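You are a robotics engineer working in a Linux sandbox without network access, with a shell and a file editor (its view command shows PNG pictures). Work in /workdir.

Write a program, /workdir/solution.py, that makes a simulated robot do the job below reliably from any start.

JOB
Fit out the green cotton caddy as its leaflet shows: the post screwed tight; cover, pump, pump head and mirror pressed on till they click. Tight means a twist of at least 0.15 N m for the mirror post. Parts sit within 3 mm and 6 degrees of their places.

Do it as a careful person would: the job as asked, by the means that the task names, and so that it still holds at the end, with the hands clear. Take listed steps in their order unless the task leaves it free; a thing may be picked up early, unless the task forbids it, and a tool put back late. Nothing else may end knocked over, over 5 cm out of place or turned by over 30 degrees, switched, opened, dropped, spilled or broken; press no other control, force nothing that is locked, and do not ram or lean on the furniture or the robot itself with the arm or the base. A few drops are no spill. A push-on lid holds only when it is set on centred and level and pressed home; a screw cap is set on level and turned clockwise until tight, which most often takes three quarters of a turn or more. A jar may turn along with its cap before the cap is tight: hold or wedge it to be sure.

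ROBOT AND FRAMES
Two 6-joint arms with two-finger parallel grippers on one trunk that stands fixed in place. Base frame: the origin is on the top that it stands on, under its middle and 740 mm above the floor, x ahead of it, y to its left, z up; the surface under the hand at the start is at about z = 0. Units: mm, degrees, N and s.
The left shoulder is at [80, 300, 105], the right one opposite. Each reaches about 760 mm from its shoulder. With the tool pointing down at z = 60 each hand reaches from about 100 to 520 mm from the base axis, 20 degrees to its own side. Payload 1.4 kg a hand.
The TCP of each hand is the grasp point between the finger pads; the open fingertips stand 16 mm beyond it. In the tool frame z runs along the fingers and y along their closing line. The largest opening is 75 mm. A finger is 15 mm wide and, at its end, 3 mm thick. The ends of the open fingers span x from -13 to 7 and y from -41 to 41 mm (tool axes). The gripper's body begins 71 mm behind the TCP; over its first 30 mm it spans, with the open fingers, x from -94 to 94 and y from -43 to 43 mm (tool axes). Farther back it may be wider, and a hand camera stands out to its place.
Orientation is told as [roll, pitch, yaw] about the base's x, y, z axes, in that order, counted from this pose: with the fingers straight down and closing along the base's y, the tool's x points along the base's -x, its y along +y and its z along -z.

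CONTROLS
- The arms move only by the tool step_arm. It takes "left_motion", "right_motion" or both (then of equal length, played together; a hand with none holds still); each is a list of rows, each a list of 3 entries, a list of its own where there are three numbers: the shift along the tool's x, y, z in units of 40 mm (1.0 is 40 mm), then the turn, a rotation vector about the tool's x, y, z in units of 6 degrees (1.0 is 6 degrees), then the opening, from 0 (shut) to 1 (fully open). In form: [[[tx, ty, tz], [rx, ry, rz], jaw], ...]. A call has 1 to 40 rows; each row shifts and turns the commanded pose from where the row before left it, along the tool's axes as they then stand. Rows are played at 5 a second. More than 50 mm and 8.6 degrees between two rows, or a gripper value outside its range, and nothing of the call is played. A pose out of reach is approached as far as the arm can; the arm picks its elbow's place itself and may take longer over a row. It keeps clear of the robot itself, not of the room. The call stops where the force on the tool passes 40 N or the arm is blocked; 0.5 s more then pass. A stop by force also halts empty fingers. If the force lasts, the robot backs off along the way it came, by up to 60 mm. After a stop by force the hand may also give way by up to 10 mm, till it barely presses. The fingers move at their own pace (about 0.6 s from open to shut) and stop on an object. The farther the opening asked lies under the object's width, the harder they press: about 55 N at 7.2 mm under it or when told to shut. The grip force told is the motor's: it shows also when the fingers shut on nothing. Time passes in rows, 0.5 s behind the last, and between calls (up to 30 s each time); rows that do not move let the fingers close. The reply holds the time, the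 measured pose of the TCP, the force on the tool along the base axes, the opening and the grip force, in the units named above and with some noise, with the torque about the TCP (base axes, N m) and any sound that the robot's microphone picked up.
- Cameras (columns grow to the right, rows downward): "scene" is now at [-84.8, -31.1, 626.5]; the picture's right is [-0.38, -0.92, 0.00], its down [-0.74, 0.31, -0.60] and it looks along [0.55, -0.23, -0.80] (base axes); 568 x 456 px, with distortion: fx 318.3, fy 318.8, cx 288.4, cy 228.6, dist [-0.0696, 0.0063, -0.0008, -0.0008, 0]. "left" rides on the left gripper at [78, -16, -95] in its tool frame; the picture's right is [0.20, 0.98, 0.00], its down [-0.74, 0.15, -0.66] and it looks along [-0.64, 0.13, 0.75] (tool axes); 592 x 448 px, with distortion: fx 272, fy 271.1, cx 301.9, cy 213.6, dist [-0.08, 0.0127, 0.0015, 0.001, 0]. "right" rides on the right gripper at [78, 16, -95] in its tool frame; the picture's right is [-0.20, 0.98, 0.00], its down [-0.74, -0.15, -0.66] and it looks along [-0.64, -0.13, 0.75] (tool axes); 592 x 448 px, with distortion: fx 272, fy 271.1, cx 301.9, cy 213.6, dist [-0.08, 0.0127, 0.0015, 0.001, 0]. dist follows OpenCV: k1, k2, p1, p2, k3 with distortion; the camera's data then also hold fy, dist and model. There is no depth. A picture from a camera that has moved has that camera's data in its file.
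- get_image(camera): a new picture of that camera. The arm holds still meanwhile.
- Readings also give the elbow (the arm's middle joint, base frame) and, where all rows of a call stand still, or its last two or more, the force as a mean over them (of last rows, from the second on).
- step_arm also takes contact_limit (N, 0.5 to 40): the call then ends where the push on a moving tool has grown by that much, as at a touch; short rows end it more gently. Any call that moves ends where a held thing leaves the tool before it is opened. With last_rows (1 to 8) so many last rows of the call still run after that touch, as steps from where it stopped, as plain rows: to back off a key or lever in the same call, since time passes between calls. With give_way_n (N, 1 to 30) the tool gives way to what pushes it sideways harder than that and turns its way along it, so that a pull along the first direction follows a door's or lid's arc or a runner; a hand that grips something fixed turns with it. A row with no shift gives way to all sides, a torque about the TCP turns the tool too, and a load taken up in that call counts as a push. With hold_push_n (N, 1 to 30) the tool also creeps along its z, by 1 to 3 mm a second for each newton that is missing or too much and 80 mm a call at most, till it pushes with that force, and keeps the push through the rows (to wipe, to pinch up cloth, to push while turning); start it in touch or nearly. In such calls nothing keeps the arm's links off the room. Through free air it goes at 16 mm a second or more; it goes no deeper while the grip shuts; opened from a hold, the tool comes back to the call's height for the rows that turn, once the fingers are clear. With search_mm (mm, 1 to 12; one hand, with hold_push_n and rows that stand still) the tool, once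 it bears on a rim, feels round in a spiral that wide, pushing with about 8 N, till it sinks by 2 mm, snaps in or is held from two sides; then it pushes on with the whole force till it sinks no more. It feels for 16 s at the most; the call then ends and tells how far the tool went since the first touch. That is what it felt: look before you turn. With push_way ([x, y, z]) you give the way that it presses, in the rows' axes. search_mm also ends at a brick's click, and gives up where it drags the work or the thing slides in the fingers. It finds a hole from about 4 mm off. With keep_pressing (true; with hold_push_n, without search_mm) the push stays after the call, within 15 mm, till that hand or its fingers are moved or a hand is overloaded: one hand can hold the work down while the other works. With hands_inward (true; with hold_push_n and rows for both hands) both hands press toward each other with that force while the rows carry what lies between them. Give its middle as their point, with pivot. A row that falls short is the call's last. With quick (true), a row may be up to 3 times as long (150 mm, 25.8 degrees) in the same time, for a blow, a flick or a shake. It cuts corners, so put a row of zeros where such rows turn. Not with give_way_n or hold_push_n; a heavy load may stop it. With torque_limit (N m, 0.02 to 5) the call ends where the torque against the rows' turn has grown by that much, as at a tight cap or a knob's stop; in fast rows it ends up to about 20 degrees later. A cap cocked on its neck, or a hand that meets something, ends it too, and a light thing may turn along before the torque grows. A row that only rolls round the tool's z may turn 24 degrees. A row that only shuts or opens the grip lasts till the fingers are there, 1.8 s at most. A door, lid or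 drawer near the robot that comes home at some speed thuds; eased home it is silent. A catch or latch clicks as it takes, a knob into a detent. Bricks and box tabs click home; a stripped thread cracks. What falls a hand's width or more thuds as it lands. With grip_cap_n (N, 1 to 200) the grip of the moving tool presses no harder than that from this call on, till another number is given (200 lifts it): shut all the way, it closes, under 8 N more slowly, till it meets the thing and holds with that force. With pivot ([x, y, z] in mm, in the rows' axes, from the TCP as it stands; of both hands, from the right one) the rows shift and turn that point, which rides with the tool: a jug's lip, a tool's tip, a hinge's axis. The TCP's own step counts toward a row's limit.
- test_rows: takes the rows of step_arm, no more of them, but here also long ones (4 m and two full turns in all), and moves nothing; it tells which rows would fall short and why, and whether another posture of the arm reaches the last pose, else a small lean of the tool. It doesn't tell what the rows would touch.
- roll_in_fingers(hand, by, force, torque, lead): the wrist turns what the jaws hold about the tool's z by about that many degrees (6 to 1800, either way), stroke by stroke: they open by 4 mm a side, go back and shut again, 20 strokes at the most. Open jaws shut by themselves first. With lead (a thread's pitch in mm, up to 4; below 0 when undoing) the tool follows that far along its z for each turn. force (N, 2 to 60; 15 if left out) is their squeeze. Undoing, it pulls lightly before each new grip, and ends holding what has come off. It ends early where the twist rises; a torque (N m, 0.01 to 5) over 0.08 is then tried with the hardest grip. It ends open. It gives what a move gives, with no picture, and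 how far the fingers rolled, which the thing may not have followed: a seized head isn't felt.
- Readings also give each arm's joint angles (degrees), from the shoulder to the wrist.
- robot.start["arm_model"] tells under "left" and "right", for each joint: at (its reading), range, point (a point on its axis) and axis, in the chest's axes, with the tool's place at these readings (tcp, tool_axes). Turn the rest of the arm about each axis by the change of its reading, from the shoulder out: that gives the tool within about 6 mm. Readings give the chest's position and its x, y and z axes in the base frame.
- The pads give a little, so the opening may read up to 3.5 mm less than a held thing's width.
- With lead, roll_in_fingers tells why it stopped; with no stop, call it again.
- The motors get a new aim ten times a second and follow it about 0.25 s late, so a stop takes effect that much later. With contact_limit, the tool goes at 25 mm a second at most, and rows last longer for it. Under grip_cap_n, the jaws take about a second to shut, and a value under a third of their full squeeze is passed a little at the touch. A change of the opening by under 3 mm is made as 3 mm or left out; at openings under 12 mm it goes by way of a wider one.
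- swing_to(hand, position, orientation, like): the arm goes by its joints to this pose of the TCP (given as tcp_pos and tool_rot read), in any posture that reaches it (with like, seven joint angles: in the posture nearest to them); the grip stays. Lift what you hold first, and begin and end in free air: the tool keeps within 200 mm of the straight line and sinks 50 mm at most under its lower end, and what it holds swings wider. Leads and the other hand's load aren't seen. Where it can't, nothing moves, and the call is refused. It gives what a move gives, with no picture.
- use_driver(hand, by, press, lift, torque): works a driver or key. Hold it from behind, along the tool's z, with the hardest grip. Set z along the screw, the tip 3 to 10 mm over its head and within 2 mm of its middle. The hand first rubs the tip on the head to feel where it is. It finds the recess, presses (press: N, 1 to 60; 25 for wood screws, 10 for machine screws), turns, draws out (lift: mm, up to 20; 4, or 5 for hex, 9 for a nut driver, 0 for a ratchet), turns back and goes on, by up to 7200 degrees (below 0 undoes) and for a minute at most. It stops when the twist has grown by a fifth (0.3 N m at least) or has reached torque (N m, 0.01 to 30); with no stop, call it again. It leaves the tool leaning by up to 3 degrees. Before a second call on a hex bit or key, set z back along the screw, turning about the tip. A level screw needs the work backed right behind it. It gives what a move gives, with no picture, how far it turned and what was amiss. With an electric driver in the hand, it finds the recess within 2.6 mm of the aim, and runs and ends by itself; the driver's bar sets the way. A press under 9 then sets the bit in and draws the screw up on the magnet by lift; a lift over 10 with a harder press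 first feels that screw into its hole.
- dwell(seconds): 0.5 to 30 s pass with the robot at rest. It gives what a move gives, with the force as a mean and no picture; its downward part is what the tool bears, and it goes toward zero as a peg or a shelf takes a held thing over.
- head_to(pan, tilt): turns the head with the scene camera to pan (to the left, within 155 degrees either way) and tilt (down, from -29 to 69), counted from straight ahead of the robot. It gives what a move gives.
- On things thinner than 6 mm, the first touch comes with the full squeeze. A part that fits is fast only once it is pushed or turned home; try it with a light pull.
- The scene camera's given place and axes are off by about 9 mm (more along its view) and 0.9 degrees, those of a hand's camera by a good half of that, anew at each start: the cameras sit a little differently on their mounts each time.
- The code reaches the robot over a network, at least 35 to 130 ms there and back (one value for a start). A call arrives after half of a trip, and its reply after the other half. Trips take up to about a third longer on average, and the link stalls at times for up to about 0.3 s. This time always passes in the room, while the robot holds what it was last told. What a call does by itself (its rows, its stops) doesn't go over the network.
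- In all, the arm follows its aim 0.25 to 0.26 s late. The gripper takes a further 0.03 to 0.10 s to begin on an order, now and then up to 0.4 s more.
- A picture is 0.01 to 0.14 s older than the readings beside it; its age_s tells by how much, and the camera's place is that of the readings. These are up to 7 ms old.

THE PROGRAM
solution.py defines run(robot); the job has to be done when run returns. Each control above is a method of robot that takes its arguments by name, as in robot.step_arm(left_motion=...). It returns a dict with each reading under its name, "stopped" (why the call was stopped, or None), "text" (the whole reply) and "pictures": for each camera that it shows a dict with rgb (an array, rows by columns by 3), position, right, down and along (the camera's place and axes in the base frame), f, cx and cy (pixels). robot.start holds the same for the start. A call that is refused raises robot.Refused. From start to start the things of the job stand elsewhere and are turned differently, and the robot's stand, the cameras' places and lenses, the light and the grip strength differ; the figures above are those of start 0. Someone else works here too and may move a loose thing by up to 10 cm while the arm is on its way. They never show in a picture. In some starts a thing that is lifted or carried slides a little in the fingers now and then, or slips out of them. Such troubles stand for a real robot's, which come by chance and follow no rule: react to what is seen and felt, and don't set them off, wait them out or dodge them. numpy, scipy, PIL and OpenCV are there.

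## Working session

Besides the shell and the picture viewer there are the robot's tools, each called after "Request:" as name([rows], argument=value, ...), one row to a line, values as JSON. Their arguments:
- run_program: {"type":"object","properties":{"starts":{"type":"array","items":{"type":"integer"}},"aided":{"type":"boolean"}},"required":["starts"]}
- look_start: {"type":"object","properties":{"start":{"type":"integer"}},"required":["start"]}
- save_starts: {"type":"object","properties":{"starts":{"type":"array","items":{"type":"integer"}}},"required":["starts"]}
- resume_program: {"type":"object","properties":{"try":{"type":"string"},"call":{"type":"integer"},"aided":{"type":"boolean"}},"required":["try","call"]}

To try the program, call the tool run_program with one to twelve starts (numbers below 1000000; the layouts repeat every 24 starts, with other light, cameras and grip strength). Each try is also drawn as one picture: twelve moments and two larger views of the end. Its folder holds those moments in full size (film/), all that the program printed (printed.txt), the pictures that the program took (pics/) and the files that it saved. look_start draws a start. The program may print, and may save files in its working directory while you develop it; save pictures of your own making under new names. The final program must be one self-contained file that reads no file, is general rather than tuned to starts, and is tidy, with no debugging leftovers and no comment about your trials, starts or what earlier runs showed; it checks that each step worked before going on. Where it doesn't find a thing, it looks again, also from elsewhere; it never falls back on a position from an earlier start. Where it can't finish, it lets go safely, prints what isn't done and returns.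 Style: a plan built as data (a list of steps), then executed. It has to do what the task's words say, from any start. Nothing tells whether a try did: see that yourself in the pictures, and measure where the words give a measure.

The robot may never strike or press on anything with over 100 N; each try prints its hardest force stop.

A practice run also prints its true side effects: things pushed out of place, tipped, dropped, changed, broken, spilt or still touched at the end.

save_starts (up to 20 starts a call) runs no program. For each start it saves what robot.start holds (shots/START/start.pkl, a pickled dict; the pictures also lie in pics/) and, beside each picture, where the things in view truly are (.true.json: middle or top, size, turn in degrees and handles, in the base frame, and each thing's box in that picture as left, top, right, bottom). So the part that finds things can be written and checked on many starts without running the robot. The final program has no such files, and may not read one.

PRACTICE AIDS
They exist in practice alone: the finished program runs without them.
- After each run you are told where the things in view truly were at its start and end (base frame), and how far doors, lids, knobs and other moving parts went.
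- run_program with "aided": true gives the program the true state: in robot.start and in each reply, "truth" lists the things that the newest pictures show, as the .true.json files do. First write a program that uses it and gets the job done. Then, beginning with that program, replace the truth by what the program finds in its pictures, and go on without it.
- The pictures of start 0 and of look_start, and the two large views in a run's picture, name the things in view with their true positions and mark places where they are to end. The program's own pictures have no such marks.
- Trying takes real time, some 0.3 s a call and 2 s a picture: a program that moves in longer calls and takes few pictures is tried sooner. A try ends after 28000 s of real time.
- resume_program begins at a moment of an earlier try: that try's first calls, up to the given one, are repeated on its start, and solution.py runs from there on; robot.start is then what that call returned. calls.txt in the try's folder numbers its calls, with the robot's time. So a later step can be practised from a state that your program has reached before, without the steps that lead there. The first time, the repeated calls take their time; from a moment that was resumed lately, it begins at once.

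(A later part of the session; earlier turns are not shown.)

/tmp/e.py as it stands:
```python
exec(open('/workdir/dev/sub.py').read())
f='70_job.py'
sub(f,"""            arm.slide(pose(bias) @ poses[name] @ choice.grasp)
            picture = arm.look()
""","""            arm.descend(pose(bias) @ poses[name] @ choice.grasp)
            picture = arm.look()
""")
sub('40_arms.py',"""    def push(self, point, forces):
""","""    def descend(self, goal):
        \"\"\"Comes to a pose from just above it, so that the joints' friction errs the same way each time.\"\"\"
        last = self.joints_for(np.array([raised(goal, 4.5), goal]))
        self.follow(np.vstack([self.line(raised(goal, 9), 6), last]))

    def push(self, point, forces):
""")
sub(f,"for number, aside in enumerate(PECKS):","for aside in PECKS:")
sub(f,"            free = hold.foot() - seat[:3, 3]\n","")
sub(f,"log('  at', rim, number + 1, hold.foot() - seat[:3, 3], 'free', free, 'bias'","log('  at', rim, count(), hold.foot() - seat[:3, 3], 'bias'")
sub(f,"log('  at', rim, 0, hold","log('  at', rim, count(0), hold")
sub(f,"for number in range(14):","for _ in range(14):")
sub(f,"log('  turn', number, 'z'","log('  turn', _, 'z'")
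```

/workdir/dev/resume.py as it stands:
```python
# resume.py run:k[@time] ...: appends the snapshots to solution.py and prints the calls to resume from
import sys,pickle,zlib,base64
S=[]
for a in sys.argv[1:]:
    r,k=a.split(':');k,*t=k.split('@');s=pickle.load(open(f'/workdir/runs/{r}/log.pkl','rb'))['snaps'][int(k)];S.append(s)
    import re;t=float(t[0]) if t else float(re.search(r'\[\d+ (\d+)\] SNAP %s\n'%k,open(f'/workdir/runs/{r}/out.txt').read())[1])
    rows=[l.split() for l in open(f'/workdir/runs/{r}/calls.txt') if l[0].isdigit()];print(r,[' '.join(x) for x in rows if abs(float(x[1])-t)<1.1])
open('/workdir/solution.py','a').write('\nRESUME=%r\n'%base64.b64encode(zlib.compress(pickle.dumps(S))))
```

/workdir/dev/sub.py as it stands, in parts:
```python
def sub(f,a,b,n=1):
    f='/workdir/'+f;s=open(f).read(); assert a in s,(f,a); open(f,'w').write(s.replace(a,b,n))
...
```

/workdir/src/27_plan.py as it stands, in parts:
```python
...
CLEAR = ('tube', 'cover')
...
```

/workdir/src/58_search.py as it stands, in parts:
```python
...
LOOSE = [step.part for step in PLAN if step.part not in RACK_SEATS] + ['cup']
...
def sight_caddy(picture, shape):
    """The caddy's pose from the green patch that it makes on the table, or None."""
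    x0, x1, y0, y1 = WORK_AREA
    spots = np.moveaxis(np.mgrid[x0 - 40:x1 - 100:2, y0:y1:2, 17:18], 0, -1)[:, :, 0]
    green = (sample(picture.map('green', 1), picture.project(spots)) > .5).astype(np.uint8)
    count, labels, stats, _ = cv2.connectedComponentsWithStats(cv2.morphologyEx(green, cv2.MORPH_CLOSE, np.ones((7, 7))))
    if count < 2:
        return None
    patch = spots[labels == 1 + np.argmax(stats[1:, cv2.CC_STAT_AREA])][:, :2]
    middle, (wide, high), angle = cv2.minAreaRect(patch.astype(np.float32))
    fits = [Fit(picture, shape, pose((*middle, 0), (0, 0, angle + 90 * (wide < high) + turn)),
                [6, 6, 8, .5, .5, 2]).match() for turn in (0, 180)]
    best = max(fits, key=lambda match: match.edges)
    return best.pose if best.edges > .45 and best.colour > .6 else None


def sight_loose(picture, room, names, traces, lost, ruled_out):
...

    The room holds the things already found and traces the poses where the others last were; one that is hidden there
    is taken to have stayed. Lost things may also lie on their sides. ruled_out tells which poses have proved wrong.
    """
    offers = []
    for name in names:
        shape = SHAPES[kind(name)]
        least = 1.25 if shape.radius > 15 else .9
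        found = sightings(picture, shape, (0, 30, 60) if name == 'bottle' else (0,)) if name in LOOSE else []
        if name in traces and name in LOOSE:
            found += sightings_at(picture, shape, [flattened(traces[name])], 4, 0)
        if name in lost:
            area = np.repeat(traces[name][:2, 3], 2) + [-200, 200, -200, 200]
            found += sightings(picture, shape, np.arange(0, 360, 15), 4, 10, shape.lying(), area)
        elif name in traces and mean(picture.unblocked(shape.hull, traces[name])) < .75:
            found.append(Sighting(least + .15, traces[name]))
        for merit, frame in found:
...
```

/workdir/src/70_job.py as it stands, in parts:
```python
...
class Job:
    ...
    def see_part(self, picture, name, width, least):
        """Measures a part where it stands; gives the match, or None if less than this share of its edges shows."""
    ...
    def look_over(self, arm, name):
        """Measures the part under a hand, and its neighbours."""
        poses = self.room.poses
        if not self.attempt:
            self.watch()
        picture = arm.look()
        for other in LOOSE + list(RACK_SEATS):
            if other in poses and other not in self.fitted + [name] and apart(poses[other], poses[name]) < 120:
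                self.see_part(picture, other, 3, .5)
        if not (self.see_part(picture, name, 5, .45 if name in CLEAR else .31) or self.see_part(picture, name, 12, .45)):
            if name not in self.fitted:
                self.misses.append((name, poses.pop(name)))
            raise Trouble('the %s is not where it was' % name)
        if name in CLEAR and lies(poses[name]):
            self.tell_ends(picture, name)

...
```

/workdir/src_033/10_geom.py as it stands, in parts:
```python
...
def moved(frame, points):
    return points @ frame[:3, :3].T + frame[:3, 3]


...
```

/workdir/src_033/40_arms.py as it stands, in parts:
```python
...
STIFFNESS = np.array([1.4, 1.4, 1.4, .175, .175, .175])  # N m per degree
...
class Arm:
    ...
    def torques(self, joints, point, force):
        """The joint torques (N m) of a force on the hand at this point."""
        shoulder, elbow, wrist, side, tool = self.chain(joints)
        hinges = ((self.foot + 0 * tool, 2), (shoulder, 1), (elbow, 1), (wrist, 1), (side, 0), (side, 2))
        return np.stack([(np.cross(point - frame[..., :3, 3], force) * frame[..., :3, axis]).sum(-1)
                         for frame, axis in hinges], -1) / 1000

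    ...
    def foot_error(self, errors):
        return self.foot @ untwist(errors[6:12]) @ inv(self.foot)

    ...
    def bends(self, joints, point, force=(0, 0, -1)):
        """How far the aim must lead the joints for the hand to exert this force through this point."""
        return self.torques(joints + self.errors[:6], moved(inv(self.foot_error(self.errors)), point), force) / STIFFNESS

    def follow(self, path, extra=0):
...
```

```bash
cd /workdir; sed -i "s#f='70_job.py'#f='src/70_job.py'#; s#sub('40_arms.py'#sub('src/40_arms.py'#" /tmp/e.py; cat >> /tmp/e.py <<'E'
sub('src/40_arms.py',"""        return self.torques(joints + self.errors[:6], moved(inv(self.foot_error(self.errors)), point), force) / STIFFNESS
""","""        nominal = moved(inv(self.foot_error(self.errors)), point)
        return self.torques(joints + self.errors[:6], nominal, force) / STIFFNESS
""")
sub('src/58_search.py',"""    count, labels, stats, _ = cv2.connectedComponentsWithStats(cv2.morphologyEx(green, cv2.MORPH_CLOSE, np.ones((7, 7))))
""","""    green = cv2.morphologyEx(green, cv2.MORPH_CLOSE, np.ones((7, 7)))
    count, labels, stats, _ = cv2.connectedComponentsWithStats(green)
""")
sub(f,"""        if not (self.see_part(picture, name, 5, .45 if name in CLEAR else .31) or self.see_part(picture, name, 12, .45)):
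""","""        least = .45 if name in CLEAR else .31
        if not (self.see_part(picture, name, 5, least) or self.see_part(picture, name, 12, .45)):
""")
E
python /tmp/e.py; python dev/final.py; cat src/10_geom.py src/20_shapes.py src/25_things.py
```

```text
1880 lines
used once ['run']
unknown set()
"""Fit out the cotton caddy as its leaflet shows.

The things are found by matching shape models to the pictures. Each arm is first calibrated against the caddy.
Then PLAN is worked off: a part is fetched, measured in the fingers, set in its place and checked there.
Lengths are in mm and angles in degrees; a pose is a 4 x 4 matrix.
"""
from collections import namedtuple
from contextlib import suppress
from itertools import product

import cv2
import numpy as np
from numpy.linalg import inv, norm
from scipy.optimize import LinearConstraint, least_squares, milp
from scipy.spatial.transform import Rotation


class Trouble(Exception):
    """Something did not go as it should."""


# ---------------------------------------------------------------- poses

def pose(place=(0, 0, 0), turn=(0, 0, 0)):
    """The pose with this place and this rotation vector (or matrix); both may be stacks."""
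    place, turn = np.asarray(place, float), np.asarray(turn, float)
    if turn.shape != (3, 3):
        turn = Rotation.from_rotvec(turn, degrees=True).as_matrix()
    result = np.zeros(np.broadcast_shapes(place.shape[:-1], turn.shape[:-2]) + (4, 4))
    result[..., :3, :3], result[..., :3, 3], result[..., 3, 3] = turn, place, 1
    return result


def spin(axis, angle):
    """A turn about the x, y or z axis (0, 1, 2); the angle may be an array."""
    angle = np.radians(angle)
    result = np.tile(np.eye(4), np.shape(angle) + (1, 1))
    a, b = (axis + 1) % 3, (axis + 2) % 3
    result[..., a, a] = result[..., b, b] = np.cos(angle)
    result[..., b, a], result[..., a, b] = np.sin(angle), -np.sin(angle)
    return result


def twist(frame):
    """The place and the rotation vector of a pose, as six numbers."""
    return np.concatenate([frame[..., :3, 3], Rotation.from_matrix(frame[..., :3, :3]).as_rotvec(degrees=True)], -1)


def untwist(six):
    return pose(six[:3], six[3:])


def moved(frame, points):
    return points @ frame[:3, :3].T + frame[:3, 3]


def raised(frame, height):
    return pose((0, 0, height)) @ frame


def flattened(frame, level=0):
    return pose((*frame[:2, 3], level), (0, 0, heading(frame)))


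def apart(a, b):
    """The level distance between two poses."""
    return norm((a - b)[:2, 3])


def heading(frame):
    return np.degrees(np.arctan2(frame[1, 0], frame[0, 0]))


def lean(frame):
    """How far the z axis of a pose is from upright."""
    return np.degrees(np.arccos(np.clip(frame[2, 2], -1, 1)))


def lies(frame):
    return lean(frame) > 45


def wrap(angle, period=360):
    return (angle + period / 2) % period - period / 2


def unit(vectors):
    return vectors / (norm(vectors, axis=-1, keepdims=True) + 1e-9)


def between(start, end, step=25, turn=6):
    """Poses on the straight way from start (left out) to end."""
    shift, angle = end[:3, 3] - start[:3, 3], twist(inv(start) @ end)[3:]
    count = int(max(1, np.ceil(norm(shift) / step), np.ceil(norm(angle) / turn)))
    return [pose(shift * k) @ start @ pose(turn=angle * k) for k in np.arange(1, count + 1) / count]


# ---------------------------------------------------------------- shapes

def compass(angles):
    return np.stack([np.cos(angles), np.sin(angles)], -1)


class Solid:
    """A convex piece between two level sections, each (z, half x, half y, corner radius, middle x, middle y).

    A bore is a hole, open at its top. rims tells whether the lower and the upper section show as edges.
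    """
    AROUND = np.linspace(0, 2 * np.pi, 145) + 1e-4

    def __init__(self, low, high, paint, bore=False, rims=(True, True), frame=np.eye(4)):
        self.low, self.high = np.array(low, float), np.array(high, float)
        self.paint, self.bore, self.rims, self.frame = paint, bore, rims, frame
        caps = [[0, 0, -1, low[0]], [0, 0, 1, -high[0]]]
        self.planes = np.vstack([self.walls(self.AROUND[:-1:6]), caps]) @ inv(frame)
        self.fine_walls = self.walls(self.AROUND)

    def placed(self, frame):
        return Solid(self.low, self.high, self.paint, self.bore, self.rims, frame @ self.frame)

    def points(self, angles, share):
        """The wall's points that face these ways, this share of the way up."""
        z, hx, hy, corner, x, y = self.low + share * (self.high - self.low)
        ways = compass(angles)
        flat = np.sign(ways) * [hx - corner, hy - corner] + corner * ways + [x, y]
        return np.c_[flat, np.full(len(flat), z)]

    def walls(self, angles):
        """The wall's tangent planes: a point lies outside where plane . (x, y, z, 1) > 0."""
        ways, low, high = compass(angles), self.points(angles, 0), self.points(angles, 1)
        normals = unit(np.c_[ways, -((high - low)[:, :2] * ways).sum(1) / (self.high[0] - self.low[0])])
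        return np.c_[normals, -(normals * low).sum(1)]

    def ring(self, share, spacing):
        """Points evenly spread round a section, and the ways that they face."""
        line = self.points(self.AROUND, share)
        length = np.r_[0, np.cumsum(norm(np.diff(line, axis=0), axis=1))]
        count = max(12, int(length[-1] / spacing))
        at = (np.arange(count) + .5) / count * length[-1]
        return np.stack([np.interp(at, length, c) for c in line.T], 1), np.interp(at, length, self.AROUND)

    def levels(self, spacing):
        count = max(1, round((self.high[0] - self.low[0]) / spacing))
        return (np.arange(count) + .5) / count

    def edges(self, eye, spacing):
        """The edges turned to the eye, as rows: point, way along, way out of the material, 1 on the outline."""
        eye = np.r_[moved(inv(self.frame), eye), 1]
        rows = [np.zeros((0, 10))]
        for share, cap_seen in ((0, eye[2] < self.low[0]), (1, eye[2] > self.high[0])):
            if not self.rims[share]:
                continue
            points, angles = self.ring(share, spacing)
            walls = self.walls(angles)
            facing = walls @ eye / norm(eye[:3] - points, axis=1)
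            outline = ((facing > 0) != cap_seen) & (not self.bore)
            shown = (facing < -.25) | bool(share) if self.bore else (facing > 0) | cap_seen
            shown = shown & (outline | (abs(facing) > .12) | (facing > 0) & self.bore)
            outward = walls[:, :3] * (-1 if self.bore else 1) + [0, 0, 2 * share - 1]
            along = np.c_[compass(angles + np.pi / 2), 0 * angles]
            rows.append(np.c_[points, along, outward, outline][shown])
        facing = self.fine_walls @ eye
        for k in np.flatnonzero(facing[1:] * facing[:-1] < 0) if not self.bore else ():
            angle = self.AROUND[k:k + 1] + np.diff(self.AROUND[:2]) * facing[k] / (facing[k] - facing[k + 1])
            low, high = self.points(angle, 0)[0], self.points(angle, 1)[0]
            for share in self.levels(spacing):
                rows.append([np.r_[low + share * (high - low), unit(high - low), self.fine_walls[k, :3], 1]])
        rows = np.vstack(rows)
        turn = self.frame[:3, :3].T
        return np.c_[moved(self.frame, rows[:, :3]), rows[:, 3:6] @ turn, rows[:, 6:9] @ turn, rows[:, 9]]

    def skin(self, spacing):
        """Points spread over the surface, as rows: point, normal."""
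        rows = []
        for share in self.levels(spacing):
            points, angles = self.ring(share, spacing)
            rows.append(np.c_[points, self.walls(angles)[:, :3]])
        for share, section in enumerate((self.low, self.high)):
            middle, count = section[[4, 5, 0]], max(1, round(min(section[1:3]) / spacing))
            for scale in (np.arange(count) + .5) / count:
                points = middle + scale * (self.ring(share, spacing / scale)[0] - middle)
                rows.append(np.c_[points, np.tile([0, 0, 2 * share - 1], (len(points), 1))])
        rows = np.vstack(rows)
        return np.c_[moved(self.frame, rows[:, :3]), rows[:, 3:] @ self.frame[:3, :3].T]


def drum(z0, z1, r0, paint, r1=None, at=(0, 0), **more):
    r1 = r1 or r0
    return Solid((z0, r0, r0, r0, *at), (z1, r1, r1, r1, *at), paint, **more)


def block(z0, z1, hx, hy, paint, corner=.5, at=(0, 0), **more):
    return Solid((z0, hx, hy, corner, *at), (z1, hx, hy, corner, *at), paint, **more)


def hidden(points, eye, planes):
    """Which points the solids with these planes (solids x planes x 4) hide from the eye."""
    if not len(planes):
        return np.zeros(len(points), bool)
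    here = np.einsum('spk,nk->nsp', planes[..., :3], points, optimize=True) + planes[..., 3] + .35
    there = planes[..., :3] @ eye + planes[..., 3] + .35
    crossing = here / np.where(here == there, 1e-9, here - there)
    enter = np.where(here > 0, np.where(there > 0, 2, crossing), 0).max(2)
    leave = np.where((here <= 0) & (there > 0), crossing, 1).min(2)
    return (enter < leave).any(1)


class Shape:
    """A thing's solids, in its own frame: the origin is the middle of its foot, z is its axis."""

    def __init__(self, *solids):
        self.solids, self.paints = solids, np.array([s.paint for s in solids])
        self.planes = np.array([s.planes for s in solids if not s.bore])
        self.opaque = self.planes[[s.paint != 'clear' for s in solids if not s.bore]]
        self.hull = np.vstack([moved(s.frame, s.ring(share, 6)[0]) for s in solids if not s.bore
                               for share in np.r_[0, s.levels(8), 1]])
        self.height, self.radius = self.hull[:, 2].max(), norm(self.hull[:, :2], axis=1).max()
        self.skins = [s.skin(max(4, self.radius / 7)) for s in solids]

    def loaded(self, parts):
        """This shape with other shapes on it, given as pairs of shape and pose."""
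        return Shape(*self.solids, *[s.placed(frame) for shape, frame in parts for s in shape.solids if not s.bore])

    def middle(self, frame):
        """The point on the table under this shape's middle, as a pose."""
        return pose((*moved(frame, np.array([0, 0, self.height / 2]))[:2], 0))

    def lying(self):
        """The pose in which the shape rests on its side, with its middle over the origin."""
        frames = [spin(1, tilt) @ spin(2, turn) @ pose((0, 0, -self.height / 2))
                  for tilt in range(85, 96) for turn in (0, 90)]
        return min((raised(frame, -moved(frame, self.hull)[:, 2].min()) for frame in frames),
                   key=lambda frame: round(moved(frame, self.hull)[:, 2].mean(), 1))

    def in_sight(self, points, eye):
        """Which of its points the thing itself leaves in sight; those in a bore are seen through its mouth."""
        points = points.copy()
        for solid in self.solids:
            if solid.bore and eye[2] > solid.high[0]:
                rise = (solid.high[0] + .4 - points[:, 2:]) / (eye[2] - points[:, 2:] + 1e-9)
                mouth = points + (eye - points) * rise
                inside = (np.c_[points, np.ones(len(points))] @ solid.planes.T).max(1) < .1
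                inside &= (np.c_[mouth, np.ones(len(points))] @ solid.planes[:-2].T).max(1) < .1
                points[inside] = mouth[inside]
        return ~hidden(points, eye, self.opaque)

    def edges(self, eye, spacing):
        """The edges in sight (rows as Solid.edges gives them) and the number of each one's solid."""
        rows = [s.edges(eye, spacing) for s in self.solids]
        owners, rows = np.repeat(np.arange(len(rows)), [len(r) for r in rows]), np.vstack(rows)
        shown = self.in_sight(rows[:, :3], eye)
        beyond = rows[:, :3] + 1.5 * unit(rows[:, 6:9])
        rows[:, 9] *= ~hidden(beyond + unit(beyond - eye) * 300, eye, self.planes)
        return rows[shown], owners[shown]

    def faces(self, eye):
        """Points of the surface in sight, and the number of each one's solid."""
        rows = [skin[(unit(eye - skin[:, :3]) * skin[:, 3:]).sum(1) > (2 if s.bore else .3), :3]
                for s, skin in zip(self.solids, self.skins)]
        owners, points = np.repeat(np.arange(len(rows)), [len(r) for r in rows]), np.vstack(rows)
        shown = self.in_sight(points, eye)
        return points[shown], owners[shown]


def hand_shape(opening):
    """Both fingers as the hand's camera sees them, in the tool's frame."""
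    levels = [(-61, -92, 31), (-43, -60, 19.3), (-23, -35, 10.9), (-3, -20.7, 5), (9, -11, 2.9), (13, -4, 2.6)]
    solids = []
    for side in (1, -1):
        cuts = [(z, (6.6 - back) / 2, thick / 2, .3, (6.6 + back) / 2, side * (opening + thick) / 2)
                for z, back, thick in levels]
        solids += [Solid(a, b, 'black', rims=(False, b is cuts[-1])) for a, b in zip(cuts, cuts[1:])]
    return Shape(*solids)


def spatula_shape():
    cuts = [(z, half, 2, .5, 0, 0) for z, half in ((0, 6.2), (60, 6.2), (68.3, 8.9), (81.4, 8.9), (87.7, 4.9))]
    return Shape(*[Solid(a, b, 'orange', rims=(a is cuts[0], b is cuts[-1])) for a, b in zip(cuts, cuts[1:])])


SMOOTH = (False, False)
DISC = pose((0, 0, 48)) @ spin(0, 90)
SHAPES = {
    'caddy': Shape(block(0, 17.1, 135, 42.9, 'green', 13),
                   drum(4.2, 17.1, 29.8, 'green', at=(-97, 0), bore=True),
                   drum(4.2, 17.1, 27.8, 'green', at=(-28, 0), bore=True),
                   block(4.2, 17.1, 20.9, 20.9, 'green', at=(34, 0), bore=True),
                   drum(4.2, 17.1, 6.2, 'green', at=(79, -28.2), bore=True, rims=(False, True)),
                   block(4.2, 17.1, 7, 2.4, 'green', at=(114, -28.2), bore=True, rims=(False, True)),
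                   drum(17.1, 31, 2.5, 'brass', at=(99, 13))),
    'rack': Shape(block(0, 43.5, 104, 23, 'wood', 1)),
    'dish': Shape(drum(0, 12.3, 25.7, 'pink'), drum(2.5, 12.3, 23, 'pink', bore=True)),
    'post': Shape(drum(0, 12.2, 11.9, 'brass'), drum(12.2, 69.3, 4.8, 'brass'), drum(69.3, 87, 10.7, 'brass'),
                  drum(87, 96, 2.8, 'brass')),
    'bottle': Shape(block(0, 57, 19.6, 19.6, 'amber', 1.5), drum(57, 68.3, 10.4, 'amber'),
                    drum(57, 68.3, 5.6, 'amber', bore=True, rims=(False, True))),
    'pot': Shape(drum(0, 29.5, 26.8, 'wood'), drum(29.5, 39, 24.3, 'wood'), drum(3, 39, 21.4, 'wood', bore=True)),
    'tube': Shape(drum(0, 77.5, 28.8, 'clear')),
    'pads': Shape(drum(0, 29, 25, 'cotton')),
    'bundle': Shape(drum(0, 19, 18.5, 'cotton', rims=(True, False)), drum(19, 52.5, 20.2, 'blue'),
                    drum(52.5, 71.5, 18.5, 'cotton', rims=(False, True))),
    'pump': Shape(drum(0, 40, 2, 'white'), drum(40, 54.2, 14.5, 'white'), drum(54.2, 60.2, 6.2, 'white'),
                  drum(60.2, 68.5, 3.8, 'white')),
    'cover': Shape(drum(0, 53.3, 26.8, 'clear')),
    'head': Shape(drum(0, 12.4, 9, 'black'), drum(12.4, 20.6, 16.8, 'black')),
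    'lid': Shape(drum(0, 7, 25, 'wood'), drum(7, 12.5, 28.8, 'wood'), drum(12.5, 27.2, 8.7, 'wood')),
    'spatula': spatula_shape(),
    'brush': Shape(drum(0, 62, 5.6, 'purple'), drum(62, 77, 6.5, 'brass'),
                   drum(77, 95.7, 6.8, 'tan', 11.6, rims=SMOOTH), drum(95.7, 101.4, 11.6, 'tan', 10.7, rims=SMOOTH),
                   drum(101.4, 107, 10.7, 'tan', 3.9, rims=SMOOTH)),
    'mirror': Shape(drum(0, 17, 6.8, 'black', rims=(True, False)), drum(-4.7, 4.7, 31.6, 'black', frame=DISC),
                    drum(-5.2, 5.2, 28.7, 'glass', frame=DISC)),
    'leaflet': Shape(block(0, 303, 1.5, 211, 'white', frame=spin(1, 33))),
    'cup': Shape(drum(0, 50, 22, 'teal')),
    # the room that a hand and its wrist need to turn the post
    'swing': Shape(drum(125, 300, 105, 'black'), drum(190, 330, 80, 'black', at=(55, 0))),
}
```

```bash
cd /workdir; cat src/30_pictures.py
```

```text
# ---------------------------------------------------------------- pictures

TABLE = np.float32([131, 107, 78])
# The ranges of log brightness, log red / green and log blue / green, where the table has the colour TABLE.
PAINTS = {
    'green': ((3.6, 5.3), (-.45, -.18), (-.28, -.06)),
    'pink': ((4.1, 5.4), (.22, .48), (-.07, .12)),
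    'brass': ((3.4, 5.0), (.2, .55), (-2.2, -.58)),
    'amber': ((3.4, 4.9), (.38, .75), (-1.3, -.36)),
    'orange': ((3.7, 5.0), (.38, .75), (-1.3, -.44)),
    'wood': ((3.5, 5.3), (.17, .33), (-.65, -.38)),
    'clear': ((4.3, 5.4), (-.06, .11), (-.15, .1)),
    'cotton': ((4.6, 6.0), (-.05, .05), (-.05, .07)),
    'white': ((4.5, 6.0), (-.05, .06), (-.07, .07)),
    'blue': ((4.0, 5.1), (-.5, -.15), (.08, .35)),
    'purple': ((3.6, 4.7), (.22, .6), (.1, .8)),
    'tan': ((4.0, 5.0), (.13, .26), (-.19, -.06)),
    'black': ((2.5, 4.15), (-.1, .1), (-.14, .15)),
    'teal': ((3.2, 5.0), (-2.5, -.6), (-.15, .2)),
    'table': ((3.6, 5.2), (.14, .27), (-.42, -.22)),
}
OPPONENT = np.float32([[.3, .59, .11], [.9, -.9, 0], [.35, .35, -.7]]).T
Edges = namedtuple('Edges', 'points pixels normals outline paints')
# A match: the pose; the shares of the edges that are found, of the faces that have their colour and of those that
# show the bare table instead; the number of the edge points in sight, and their share.
Match = namedtuple('Match', 'pose edges colour bare seen share')


def sample(image, pixels):
    """The image's values at these pixels; zero outside it."""
    flat = pixels.reshape(-1, 2).astype(np.float32)
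    padded = np.vstack([flat, np.zeros((512 - len(flat) % 512, 2), np.float32)]).reshape(-1, 512, 2)
    values = cv2.remap(image, padded, None, cv2.INTER_LINEAR).reshape((-1,) + image.shape[2:])
    return values[:len(flat)].reshape(pixels.shape[:-1] + image.shape[2:])


def blur(image, sigma):
    return cv2.GaussianBlur(image, (0, 0), sigma)


class Picture:
    """A picture, the pose of its camera and the solids in the way: the robot's own, and all that are known."""

    def __init__(self, data, camera, usual_gain=None):
        self.data, self.camera, self.maps = data, camera, {}
        self.own = self.blockers = np.zeros((0, 26, 4))
        self.rgb = blur(data['rgb'].astype(np.float32), .6)
        self.gain = self.table_gain(usual_gain)
        self.rgb *= self.gain
        self.tone = self.rgb @ OPPONENT
        logs = np.log(blur(self.rgb, .6) + 6)
        self.hue = np.dstack([logs.mean(2), logs[..., 0] - logs[..., 1], logs[..., 2] - logs[..., 1]])
        gx, gy = (cv2.Sobel(self.tone, -1, k, 1 - k, scale=1 / 8) for k in (1, 0))
        xx, xy, yy = (gx * gx).sum(2), (gx * gy).sum(2), (gy * gy).sum(2)
        self.lines = np.dstack([xx - yy, 2 * xy]) / (blur(xx + yy, 1.2) * 1.5 + 9)[..., None]

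    def table_gain(self, usual):
        """The gains that give the table top its known colour; the usual ones where too little of it shows."""
        spots = np.mgrid[140:500:6, -400:240:6, 0:1].reshape(3, -1).T
        colours = sample(self.rgb, self.project(spots)) + 1
        red, green, blue = colours.T
        wooden = (red > .95 * green) & (red > 1.25 * blue) & (red < 1.7 * green) & (green < 1.9 * blue)
        if usual is not None:
            off = np.log(colours * usual / TABLE)
            wooden &= (abs(off[:, 1]) < .4) & (np.ptp(off, axis=1) < .12)
        if wooden.sum() >= 500:
            return TABLE / np.median(colours[wooden], 0)
        if usual is None:
            raise Trouble('the table is not in the picture')
        return usual

    def project(self, points, frame=np.eye(4)):
        seen = moved(inv(self.camera) @ frame, points)
        x, y = np.moveaxis(seen[..., :2] / np.maximum(seen[..., 2:], 1), -1, 0)
        k1, k2, p1, p2 = self.data['dist'][:4]
        r2 = np.minimum(x * x + y * y, 3)
        scale = 1 + k1 * r2 + k2 * r2 * r2
        u = x * scale + 2 * p1 * x * y + p2 * (r2 + 2 * x * x)
        v = y * scale + 2 * p2 * x * y + p1 * (r2 + 2 * y * y)
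        return np.stack([self.data['f'] * u + self.data['cx'], self.data['fy'] * v + self.data['cy']], -1)

    def eye(self, frame):
        return moved(inv(frame), self.camera[:3, 3])

    def covers(self, points, frame):
        """Which points of a thing at this pose are in the picture."""
        pixels, ahead = self.project(points, frame), moved(inv(self.camera) @ frame, points)[:, 2] > 20
        return ahead & ((pixels > 4) & (pixels < np.array(self.rgb.shape[1::-1]) - 5)).all(1)

    def unblocked(self, points, frame):
        return self.covers(points, frame) & ~hidden(moved(frame, points), self.camera[:3, 3], self.blockers)

    def edges(self, shape, frame, spacing=4):
        """The edges that a shape at this pose would show, about this many pixels apart."""
        eye = self.eye(frame)
        rows, owners = shape.edges(eye, max(1.5, spacing * norm(eye - [0, 0, shape.height / 2]) / self.data['f']))
        points = rows[:, :3]
        across = unit(np.cross(rows[:, 3:6], points - eye))
        across *= np.sign((across * rows[:, 6:9]).sum(1, keepdims=True))
        pixels = self.project(points, frame)
        normals = unit(self.project(points + .1 * rows[:, 3:6], frame) - pixels)[:, ::-1] * [1, -1]
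        normals *= np.sign(((self.project(points + .1 * across, frame) - pixels) * normals).sum(1, keepdims=True))
        return Edges(points, pixels, normals, rows[:, 9] > 0, shape.paints[owners])

    def faces(self, shape, frame):
        """Points of the painted faces that a shape at this pose would show, and their paints."""
        points, owners = shape.faces(self.eye(frame))
        painted = np.isin(shape.paints[owners], list(PAINTS))
        return points[painted], shape.paints[owners][painted]

    def map(self, name, sigma=0):
        """The directions of the edges ('lines') or how well each pixel fits a paint, blurred by sigma."""
        if (name, sigma) not in self.maps:
            if sigma:
                image = blur(self.map(name), sigma)
            elif name == 'lines':
                image = self.lines
            else:
                low, high = np.float32(PAINTS[name]).T
                off = np.maximum(0, np.maximum(low - self.hue, self.hue - high)) / np.float32([.15, .03, .035])
                image = np.exp(-.5 * (off * off).sum(2))
            self.maps[name, sigma] = image
        return self.maps[name, sigma]

    def painted(self, pixels, paints, sigma=0):
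        """How well these pixels fit their paints; the last axis but one runs over the paints."""
        values = np.zeros(pixels.shape[:-1])
        for paint in set(paints) & set(PAINTS):
            values[..., paints == paint] = sample(self.map(paint, sigma), pixels[..., paints == paint, :])
        return values

    def score(self, edges, edge_pixels, face_pixels, paints, sigma):
        """How well the picture shows a thing whose edges and faces fall on these pixels; both may be stacks."""
        nx, ny = edges.normals.T
        lines = (sample(self.map('lines', sigma), edge_pixels) * np.c_[nx * nx - ny * ny, 2 * nx * ny]).sum(-1)
        outside = (edge_pixels + (2 + sigma) * edges.normals)[..., edges.outline, :]
        colour = mean(self.painted(face_pixels, paints, sigma / 2))
        spill = mean(self.painted(outside, edges.paints[edges.outline], sigma / 2))
        return (1 + sigma / 2) * mean(lines) + .7 * (colour - .7 * spill)

    def peaks(self, edges, reach):
        """Where each edge point's normal crosses edges of the picture: their offsets and strengths."""
        offsets = np.arange(-reach - 1, reach + 1.1, .5)
        line = edges.pixels + offsets[:, None, None] * edges.normals
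        tone = sum(sample(self.tone, line + k * edges.normals[:, ::-1] * [1, -1]) for k in (-1.2, 0, 1.2)) / 3
        slope = norm(tone[2:] - tone[:-2], axis=2)
        before, here, after = slope[:-2], slope[1:-1], slope[2:]
        place = offsets[2:-2, None] + .25 * (before - after) / np.minimum(before - 2 * here + after, -1e-6)
        strength = (here >= before) & (here > after)
        strength = strength * here ** 2 / (here ** 2 + 9 + .05 * slope.max(0) ** 2)
        inside = self.painted(line[2:-2] - 2 * edges.normals, edges.paints)
        plain = ~edges.outline | (edges.paints == 'clear')
        return np.clip(place, -50, 50), strength * np.where(plain, 1, .35 + .65 * inside)


def mean(values):
    return values.sum(-1) / max(1, values.shape[-1])


class Fit:
    """Fits the pose of a shape to a picture, starting from a guess with this spread (shifts, then turns).

    The spread counts along the axes and about the origin of the pose 'about'.
    """

    def __init__(self, picture, shape, guess, spread, about=None):
        self.picture, self.shape = picture, shape
        self.about = guess if about is None else about
        self.local = inv(self.about) @ guess
        self.basis = np.diag(spread)[np.flatnonzero(spread)]
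        self.state = np.zeros(len(self.basis))

    def pose(self, change=0):
        return self.about @ untwist((self.state + change) @ self.basis) @ self.local

    def shown(self, points):
        return self.picture.unblocked(points, self.pose()) & (moved(self.pose(), points)[:, 2] > -1)

    def edges(self, spacing):
        """The edges in sight, and their share of those turned to the camera."""
        edges = self.picture.edges(self.shape, self.pose(), spacing)
        shown = self.shown(edges.points)
        return Edges(*(column[shown] for column in edges)), mean(shown)

    def faces(self):
        points, paints = self.picture.faces(self.shape, self.pose())
        shown = self.shown(points)
        return points[shown], paints[shown]

    def motion(self, points):
        """The points' pixels, and how they move with each number of the state."""
        pixels = self.picture.project(points, self.pose())
        return pixels, np.array([self.picture.project(points, self.pose(change)) - pixels
                                 for change in np.eye(len(self.state)) * .01]) * 100

    def search(self):
        """Tries many poses in a narrowing cloud."""
        random, count = np.random.default_rng(0), len(self.state)
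        cloud = np.eye(count)
        for width, sigma in ((1.2, 3), (.6, 2), (.3, 1.3), (.15, 1)):
            changes = random.multivariate_normal(np.zeros(count), cloud * width ** 2, 300 * count)
            changes[0] = 0
            (edges, _), (points, paints) = self.edges(7), self.faces()
            step = 1 + len(points) // 80
            pixels = [at + np.tensordot(changes, motion, 1)
                      for at, motion in (self.motion(edges.points), self.motion(points[::step]))]
            score = self.picture.score(edges, *pixels, paints[::step], sigma)
            best = changes[np.argsort(.02 * ((self.state + changes) ** 2).sum(1) - score)[:8 * count]]
            self.state = self.state + best[0]
            cloud = (best - best[0]).T @ (best - best[0]) / len(best) / width ** 2 * 4 + .01 * np.eye(count)

    def refine(self, sigmas):
        """Draws the shape's edges on to those of the picture; gives how well each one is met, and the share seen."""
        edges, share = self.edges(3)
        place, strength = self.picture.peaks(edges, 5)
        rates, change = (self.motion(edges.points)[1] * edges.normals).sum(2), np.zeros(len(self.state))
        for sigma in sigmas:
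            pull = strength * np.exp(-.5 * ((place - change @ rates) / sigma) ** 2)
            total = (pull.sum(0) + .15) * max(1, place.shape[1] / 50)
            stiffness = (rates * pull.sum(0) / total) @ rates.T + np.eye(len(change))
            change = np.linalg.solve(stiffness, rates @ ((pull * place).sum(0) / total) - self.state)
        self.state = self.state + change
        return (strength * np.exp(-.5 * ((place - change @ rates) / .9) ** 2)).max(0), share

    def match(self):
        self.search()
        self.refine((2, 1.5, 1.2))
        (met, share), (points, paints) = self.refine((1, .8, .6, .6)), self.faces()
        pixels = self.picture.project(points, self.pose())
        return Match(self.pose(), mean(met), mean(self.picture.painted(pixels, paints)),
                     mean(sample(self.picture.map('table'), pixels)), len(met), share)
```

```bash
cd /workdir; cat > /tmp/e.py <<'E'
exec(open('/workdir/dev/sub.py').read())
f='src/58_search.py'
sub(f,"(0, 30, 60) if name == 'bottle' else (0,)) if name in LOOSE else []","(0, 30, 60) if name == 'bottle' else (0,))")
E
python /tmp/e.py; echo "SEED=0;LAST=15;DROP=(8,12,13,14)" > /tmp/p.py; dev/build.sh dev/x8.py /tmp/p.py; python dev/resume.py 033_start59:8 037_start66:8 037_start72:8
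```

```text
033_start59 ['422 743.1 s step_arm', '423 743.3 s get_image']
037_start66 ['431 758.9 s step_arm', '432 759.0 s get_image', '433 760.0 s test_rows']
037_start72 ['479 794.8 s step_arm', '480 794.9 s get_image']
```

Request:
resume_program(try="033_start59", call=422, aided=true)

```text
start 59: the program ran to its end; ended at 2872 s after 1101 calls; force stops 0; side effects: none; picture: runs/038_start59/film.png
truly, at the start (base frame, mm): caddy base middle [263.0, -58.0, 16.0], turned -96.0 degrees; ring dish middle [443.0, -67.0, 7.0], turned -60.0 degrees; pad tube middle [195.0, 141.0, 39.0], turned -99.0 degrees; bud pot middle [394.0, 39.0, 20.0], turned -90.0 degrees; toner bottle middle [449.0, 214.0, 35.0], turned -94.0 degrees; cotton pad stack middle [216.0, 260.0, 15.0], turned -103.0 degrees; cotton pad stack middle [367.0, 222.0, 15.0], turned -77.0 degrees; cotton bud bundle middle [472.0, 21.0, 36.0], turned -73.0 degrees; tube lid middle [369.0, 142.0, 14.0], turned -91.0 degrees; face brush middle [321.0, -326.0, 78.0], turned -109.0 degrees; cream spatula middle [368.0, -342.0, 68.0], turned -19.0 degrees; mirror post middle [239.0, -225.0, 49.0], turned -91.0 degrees; toner pump middle [274.0, -309.0, 39.0], turned -109.0 degrees; bud cover middle [382.0, -152.0, 27.0], turned -103.0 degrees; pump head middle [474.0, -200.0, 11.0], turned -99.0 degrees; swivel mirror middle [422.0, -361.0, 84.0], turned -109.0 degrees
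truly, at the end (base frame, mm): caddy base middle [264.0, -59.0, 16.0], turned -96.0 degrees; ring dish middle [265.0, -159.0, 26.0], turned -25.0 degrees; pad tube middle [274.0, 38.0, 44.0], turned -99.0 degrees; bud pot middle [266.0, -31.0, 25.0], turned -126.0 degrees; toner bottle middle [259.0, -92.0, 40.0], turned 174.0 degrees; cotton pad stack middle [273.0, 37.0, 24.0], turned -92.0 degrees; cotton pad stack middle [273.0, 38.0, 54.0], turned -114.0 degrees; cotton bud bundle middle [266.0, -32.0, 45.0], turned -97.0 degrees; tube lid middle [274.0, 37.0, 90.0], turned -115.0 degrees; face brush middle [234.0, -251.0, 9.0], turned 101.0 degrees; cream spatula middle [221.0, -176.0, 58.0], turned 82.0 degrees; mirror post middle [265.0, -158.0, 71.0], turned -12.0 degrees; toner pump middle [168.0, -36.0, 13.0], turned 45.0 degrees; bud cover middle [266.0, -31.0, 62.0], turned -90.0 degrees; pump head middle [474.0, -200.0, 11.0], turned -99.0 degrees; swivel mirror middle [313.0, -186.0, 40.0], turned -100.0 degrees
Trying again: dev drop.
Trying again: the pump is not where it was.
Trying again: the pump is not where it was.
Trying again: the pump is not to be seen.
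Trying again: the pump is not where it was.
Trying again: no hand can bring the head to its place.
Trying again: no hand can bring the head to its place.
Trying again: no hand can bring the head to its place.
Trying again: no hand can bring the head to its place.
Trying again: no hand can bring the head to its place.
Trying again: dev drop.
Trying again: no hand can bring the spatula to its place.
Trying again: no hand can bring the spatula to its place.
Trying again: the fingers did not close on the spatula.
Trying again: dev drop.
Trying again: no hand can bring the brush to its place.
Trying again: no hand can bring the brush to its place.
Trying again: the fingers did not close on the brush.
Trying again: the fingers did not close on the brush.
Trying again: dev drop.
Trying again: the mirror is not to be seen.
Trying again: the mirror is not to be seen.
Trying again: the mirror is not to be seen.
Trying again: the mirror is not to be seen.
```

```bash
cd /workdir; grep "DROPPED\|TRUE\|RESULT\|TROUBLE\|Error" runs/038_start59/out.txt | cut -c1-160 | head -60
```

```text
[421 784] DROPPED pump 14 18 [ 221.1 -152.5   80.3]
[421 784] TROUBLE dev drop
[432 849]   TRUE pump [([222.0, -147.0, 54.0], 0)] seen (array([ 208.6, -134.2]), 0)
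[436 896] TROUBLE the pump is not where it was
[452 971]   TRUE pump [([222.0, -147.0, 54.0], 0)] seen (array([ 208.5, -134.4]), 0)
[460 1027] TROUBLE the pump is not where it was
[485 1142]   TRUE pump [([222.0, -147.0, 54.0], 0)] seen False
[485 1142] TROUBLE the pump is not to be seen
[497 1202]   TRUE pump [([222.0, -147.0, 54.0], 0)] seen (array([171., -83.]), 85)
[505 1232] TROUBLE the pump is not where it was
[520 1303]   TRUE pump [([222.0, -147.0, 54.0], 0)] seen (array([171.6, -83.8]), 85)
[528 1332] TROUBLE the pump is not where it was
[528 1332] RESULT FAILED pump the pump is not where it was
[567 1394] RESULT ok cover
[567 1394] TROUBLE no hand can bring the head to its place
[571 1402]   TRUE head [([474.0, -200.0, 11.0], 0)] seen (array([ 473.8, -196.9]), 0)
[571 1402] TROUBLE no hand can bring the head to its place
[577 1424]   TRUE head [([474.0, -200.0, 11.0], 0)] seen (array([ 479.9, -198.2]), 85)
[577 1424] TROUBLE no hand can bring the head to its place
[581 1510]   TRUE head [([474.0, -200.0, 11.0], 0)] seen (array([ 477.4, -202.6]), 85)
[581 1510] TROUBLE no hand can bring the head to its place
[592 1643]   TRUE head [([474.0, -200.0, 11.0], 0)] seen (array([ 477.9, -193.7]), 85)
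[592 1643] TROUBLE no hand can bring the head to its place
[617 1801]   TRUE head [([474.0, -200.0, 11.0], 0)] seen False
[617 1801] TROUBLE the head is not to be seen
[617 1801] RESULT FAILED head the head is not to be seen
[651 1855] RESULT ok lid
[676 1904] DROPPED spatula 6 28 [ 367.8 -319.   125.2]
[676 1904] TROUBLE dev drop
[679 1908]   TRUE spatula [([328.0, -395.0, 2.0], 90)] seen (array([ 331.9, -399.7]), 90)
[679 1908] TROUBLE no hand can bring the spatula to its place
[682 1924]   TRUE spatula [([328.0, -395.0, 2.0], 90)] seen (array([ 331.9, -399.6]), 90)
[682 1924] TROUBLE no hand can bring the spatula to its place
[685 1941]   TRUE spatula [([328.0, -395.0, 2.0], 90)] seen (array([ 328.3, -398.4]), 90)
[734 2042] TROUBLE the fingers did not close on the spatula
[740 2059]   TRUE spatula [([222.0, -170.0, 59.0], 177)] seen (array([ 222.7, -175.7]), 0)
[766 2105] RESULT ok spatula
[785 2134] DROPPED brush 8 25 [ 290.6 -286.2  111.1]
[785 2134] TROUBLE dev drop
[789 2139]   TRUE brush [([234.0, -251.0, 9.0], 87)] seen (array([ 233.3, -255.7]), 87)
[789 2139] TROUBLE no hand can bring the brush to its place
[792 2156]   TRUE brush [([234.0, -251.0, 9.0], 87)] seen (array([ 233. , -255.7]), 87)
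[792 2156] TROUBLE no hand can bring the brush to its place
[795 2175]   TRUE brush [([234.0, -251.0, 9.0], 87)] seen (array([ 275.5, -242.5]), 87)
[809 2216] TROUBLE the fingers did not close on the brush
[818 2253]   TRUE brush [([234.0, -251.0, 9.0], 87)] seen (array([ 275. , -242.9]), 87)
[832 2292] TROUBLE the fingers did not close on the brush
[842 2332]   TRUE brush [([234.0, -251.0, 9.0], 87)] seen (array([ 275.4, -242.8]), 87)
[856 2374] TROUBLE the fingers did not close on the brush
[856 2374] RESULT FAILED brush the fingers did not close on the brush
[876 2405] DROPPED mirror 18 23 [ 313.2 -187.   122.9]
[876 2405] TROUBLE dev drop
[897 2492]   TRUE mirror [([313.0, -186.0, 40.0], 0)] seen False
[897 2492] TROUBLE the mirror is not to be seen
[919 2587]   TRUE mirror [([313.0, -186.0, 40.0], 0)] seen False
[919 2587] TROUBLE the mirror is not to be seen
[941 2688]   TRUE mirror [([313.0, -186.0, 40.0], 0)] seen False
[941 2688] TROUBLE the mirror is not to be seen
[963 2777]   TRUE mirror [([313.0, -186.0, 40.0], 0)] seen False
[963 2777] TROUBLE the mirror is not to be seen
```

```bash
cd /workdir; cp -r src src_rack; diff -u src_033 src | grep -v "^ " | cut -c1-170 | head -220
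```

```text
diff -u src_033/20_shapes.py src/20_shapes.py
--- src_033/20_shapes.py	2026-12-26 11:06:56.618708610 +0000
+++ src/20_shapes.py	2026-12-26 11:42:47.980323881 +0000
@@ -133,7 +133,7 @@
-                   key=lambda frame: round(frame[2, 3] + self.height / 2 * frame[2, 2], 1))
+                   key=lambda frame: round(moved(frame, self.hull)[:, 2].mean(), 1))
diff -u src_033/27_plan.py src/27_plan.py
--- src_033/27_plan.py	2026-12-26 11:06:56.618973024 +0000
+++ src/27_plan.py	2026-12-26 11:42:47.979232338 +0000
@@ -19,6 +19,8 @@
+LYING_GRIPS = dict(GRIPS, post=Grip(22, 78, 8, 30), brush=Grip(23, 95, 7, 20), spatula=Grip(18, 75, 14, 15),
+                   mirror=Grip(64, 48, 12, 30))
diff -u src_033/40_arms.py src/40_arms.py
--- src_033/40_arms.py	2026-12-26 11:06:56.618781732 +0000
+++ src/40_arms.py	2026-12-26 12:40:18.465848062 +0000
@@ -222,7 +222,8 @@
-        return self.torques(joints + self.errors[:6], moved(inv(self.foot_error(self.errors)), point), force) / STIFFNESS
+        nominal = moved(inv(self.foot_error(self.errors)), point)
+        return self.torques(joints + self.errors[:6], nominal, force) / STIFFNESS
@@ -235,6 +236,11 @@
+    def descend(self, goal):
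+        """Comes to a pose from just above it, so that the joints' friction errs the same way each time."""
+        last = self.joints_for(np.array([raised(goal, 4.5), goal]))
+        self.follow(np.vstack([self.line(raised(goal, 9), 6), last]))
+
diff -u src_033/55_choice.py src/55_choice.py
--- src_033/55_choice.py	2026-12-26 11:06:56.618952656 +0000
+++ src/55_choice.py	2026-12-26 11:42:47.978328482 +0000
@@ -1,7 +1,7 @@
-Choice = namedtuple('Choice', 'cost arm grasp release goal')
+Choice = namedtuple('Choice', 'cost arm grip grasp release goal')
@@ -65,14 +65,14 @@
-                    choices.append(Choice(cost + taking + setting, arm, inv(frame) @ grasp, inv(low) @ release, seat))
+                    cost += taking + setting
+                    choices.append(Choice(cost, arm, grip, inv(frame) @ grasp, inv(low) @ release, seat))
-    grip, up = GRIPS[kind(name)], np.degrees(np.arctan2(frame[2, 1], frame[2, 0]))
-    grip = grip._replace(depth=max(grip.depth, 20 - frame[2, 3] - grip.height * frame[2, 2]))
+    grip, up = LYING_GRIPS[kind(name)], np.degrees(np.arctan2(frame[2, 1], frame[2, 0]))
@@ -80,24 +80,32 @@
-                yield Choice(taking + setting + turn + apart(frame, goal) / 100, arm, tool, tool, goal)
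+                yield Choice(taking + setting + turn + apart(frame, goal) / 100, arm, grip, tool, tool, goal)
-def choose_righting(room, arms, name, spots):
-    """The choice for standing a lying part up on one of the spots or, failing that, for laying it so that it can be."""
-    shape, frame, tilts = SHAPES[kind(name)], room.poses[name], (55, 62, 70, 48)
+def choose_righting(room, arms, step, seat, spots):
+    """The choice for standing a lying part up or, failing that, for laying it so that it can be.
+
+    It is stood on one of the spots on the table; a part from the rack, which cannot stand there, on its seat.
+    """
+    name, tilts = step.part, (55, 62, 70, 48)
+    shape, frame = SHAPES[kind(name)], room.poses[name]
-    upright = free(np.eye(4))
-    direct = cheapest(side_choices(room, arms, name, frame, tilts, upright, 50))
+    if name in RACK_SEATS:
+        upright, lift = seat @ spin(2, np.arange(0, 360, 180 if GRIPS[name].turns else 15)), step.rims[0] + 14
+    else:
+        upright, lift = free(np.eye(4)), 50
+    direct = cheapest(side_choices(room, arms, name, frame, tilts, upright, lift))
-        return direct
+        goal = seat if name in RACK_SEATS else direct.goal
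+        return direct._replace(release=inv(goal) @ direct.goal @ direct.release, goal=goal)
-        if any(choice.cost < 8 for choice in side_choices(room, arms, name, turning.goal, tilts[:2], upright, 50)):
+        if any(choice.cost < 11 for choice in side_choices(room, arms, name, turning.goal, tilts[:2], upright, lift)):
diff -u src_033/58_search.py src/58_search.py
--- src_033/58_search.py	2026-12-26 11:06:56.618991122 +0000
+++ src/58_search.py	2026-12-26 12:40:51.134560442 +0000
@@ -46,7 +46,8 @@
-    count, labels, stats, _ = cv2.connectedComponentsWithStats(cv2.morphologyEx(green, cv2.MORPH_CLOSE, np.ones((7, 7))))
+    green = cv2.morphologyEx(green, cv2.MORPH_CLOSE, np.ones((7, 7)))
+    count, labels, stats, _ = cv2.connectedComponentsWithStats(green)
@@ -68,7 +69,7 @@
-        if name in traces:
+        if name in traces and name in LOOSE:
diff -u src_033/70_job.py src/70_job.py
--- src_033/70_job.py	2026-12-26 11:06:56.618917140 +0000
+++ src/70_job.py	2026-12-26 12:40:18.470992057 +0000
@@ -11,7 +11,7 @@
-        self.grip, self.shape = GRIPS[kind(name)], SHAPES[kind(name)]
+        self.grip, self.shape = choice.grip, SHAPES[kind(name)]
@@ -107,6 +107,12 @@
+    def stored(self):
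+        """The parts that are taken to be in the rack, and their seats there."""
+        gone = self.fitted + [name for name, first in self.first_poses.items()
+                              if apart(self.traces[name], first) > 20 or self.ruled_out(name, first)]
+        return {name: seat for name, seat in RACK_SEATS.items() if name not in gone}
+
@@ -134,7 +140,7 @@
-        loose = [name for name in LOOSE if name not in self.fitted]
+        loose = [name for name in LOOSE + list(RACK_SEATS) if name not in self.fitted + list(self.stored())]
@@ -170,7 +176,7 @@
-        stored = {name: seat for name, seat in RACK_SEATS.items() if name not in self.fitted}
+        stored = self.stored()
@@ -178,9 +184,7 @@
-                for part, seat in contents.items() if name in poses else ():
-                    if not self.ruled_out(part, poses[name] @ seat):
-                        poses[part] = poses[name] @ seat
+                    poses.update({part: found[0].pose @ seat for part, seat in contents.items()})
@@ -311,14 +315,14 @@
-        poses, opening, arm = self.room.poses, GRIPS[kind(name)].width + SPARE, None
+        poses, arm = self.room.poses, None
-            arm, planned = choice.arm, poses[name] @ choice.grasp
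+            arm, planned, opening = choice.arm, poses[name] @ choice.grasp, choice.grip.width + SPARE
@@ -342,7 +346,8 @@
-        if not (self.see_part(picture, name, 5, .45 if name in CLEAR else .31) or self.see_part(picture, name, 12, .45)):
+        least = .45 if name in CLEAR else .31
+        if not (self.see_part(picture, name, 5, least) or self.see_part(picture, name, 12, .45)):
@@ -351,11 +356,11 @@
-        arm, grip, poses, bias = choice.arm, GRIPS[kind(name)], self.room.poses, np.zeros(3)
+        arm, grip, poses, bias = choice.arm, choice.grip, self.room.poses, np.zeros(3)
-            arm.slide(pose(bias) @ poses[name] @ choice.grasp)
+            arm.descend(pose(bias) @ poses[name] @ choice.grasp)
@@ -385,17 +390,16 @@
-        log('  at', rim, 0, hold.foot() - seat[:3, 3])
-        for number, aside in enumerate(PECKS):
+        log('  at', rim, count(0), hold.foot() - seat[:3, 3])
+        for aside in PECKS:
-            free = hold.foot() - seat[:3, 3]
-            log('  at', rim, number + 1, hold.foot() - seat[:3, 3], 'free', free, 'bias', bias, arm.reading('ft_force'))
+            log('  at', rim, count(), hold.foot() - seat[:3, 3], 'bias', bias, arm.reading('ft_force'))
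@@ -420,13 +424,24 @@
-    def place(self, step):
-        """Takes the held part to its seat and sets or presses it in."""
-        hold, arm = self.hold, self.hold.arm
-        self.travel(arm, raised(hold.tool_for(self.seat(step)), step.rims[0] + 16), hold.load(), wanted=12)
-        seat, arm.clicked = self.line_up(step, True), False
+    def enter(self, step):
+        """Takes the held part over its seat and past the rims there; gives the seat."""
+        hold = self.hold
+        self.travel(hold.arm, raised(hold.tool_for(self.seat(step)), step.rims[0] + 16), hold.load(), wanted=12)
+        seat = self.line_up(step, True)
+        return seat
+
+    def place(self, step):
+        """Brings the held part to its seat, unless it stands there already, and sets or presses it in."""
+        hold = self.hold
+        hold.arm.clicked = False
+        if apart(hold.home, self.seat(step)) < 5 and (hold.home - self.seat(step))[2, 3] < step.rims[-1] - 2:
+            seat = self.line_up(step, True)
+        else:
+            self.lift()
+            seat = self.enter(step)
@@ -466,12 +481,12 @@
-        for number in range(14):
+        for _ in range(14):
-                log('  turn', number, 'z', round(arm.tool()[2, 3], 1), 'twist', round((arm.target - arm.joints())[5] * STIFFNESS[5], 2), arm.reading('ft_torque') * 100)
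+                log('  turn', _, 'z', round(arm.tool()[2, 3], 1), 'twist', round((arm.target - arm.joints())[5] * STIFFNESS[5], 2), arm.reading('ft_torque') * 100)
@@ -491,13 +506,12 @@
-            self.stand_up(name)
+            self.stand_up(step)
-            self.lift()
@@ -544,25 +558,28 @@
-            self.shift(name, self.chooser(Step(name, None, None, (6,), 'set'), home))
+            self.grasp(name, self.approach(name, self.chooser(Step(name, None, None, (6,), 'set'), home)))
+            self.lift()
+            self.put_down(self.hold.seated(home))
-    def stand_up(self, name):
-        """Stands a part that lies on its side up again, where it is or where a part has stood before."""
+    def stand_up(self, step):
+        """Stands a lying part up again: where it is, where a part has stood before, or loosely on its seat."""
+        name = step.part
-            self.shift(name, lambda arms: choose_righting(self.room, arms, name, spots))
-            if not lies(self.room.poses[name]):
+            choice = self.approach(name, lambda arms: choose_righting(self.room, arms, step, self.seat(step), spots))
+            self.grasp(name, choice)
+            self.lift()
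+            if name in RACK_SEATS and not lies(choice.goal):
+                self.hold.home = raised(self.hold.seated(self.enter(step)), 5 * (step.finish == 'press'))
+                self.let_go()
+            else:
+                self.put_down(self.hold.seated(choice.goal))
+            if not lies(choice.goal):
-    def shift(self, name, chooser):
-        """Brings a part to another pose on the table."""
-        choice = self.approach(name, chooser)
-        self.grasp(name, choice)
-        self.lift()
-        self.put_down(self.hold.seated(choice.goal))
-
```

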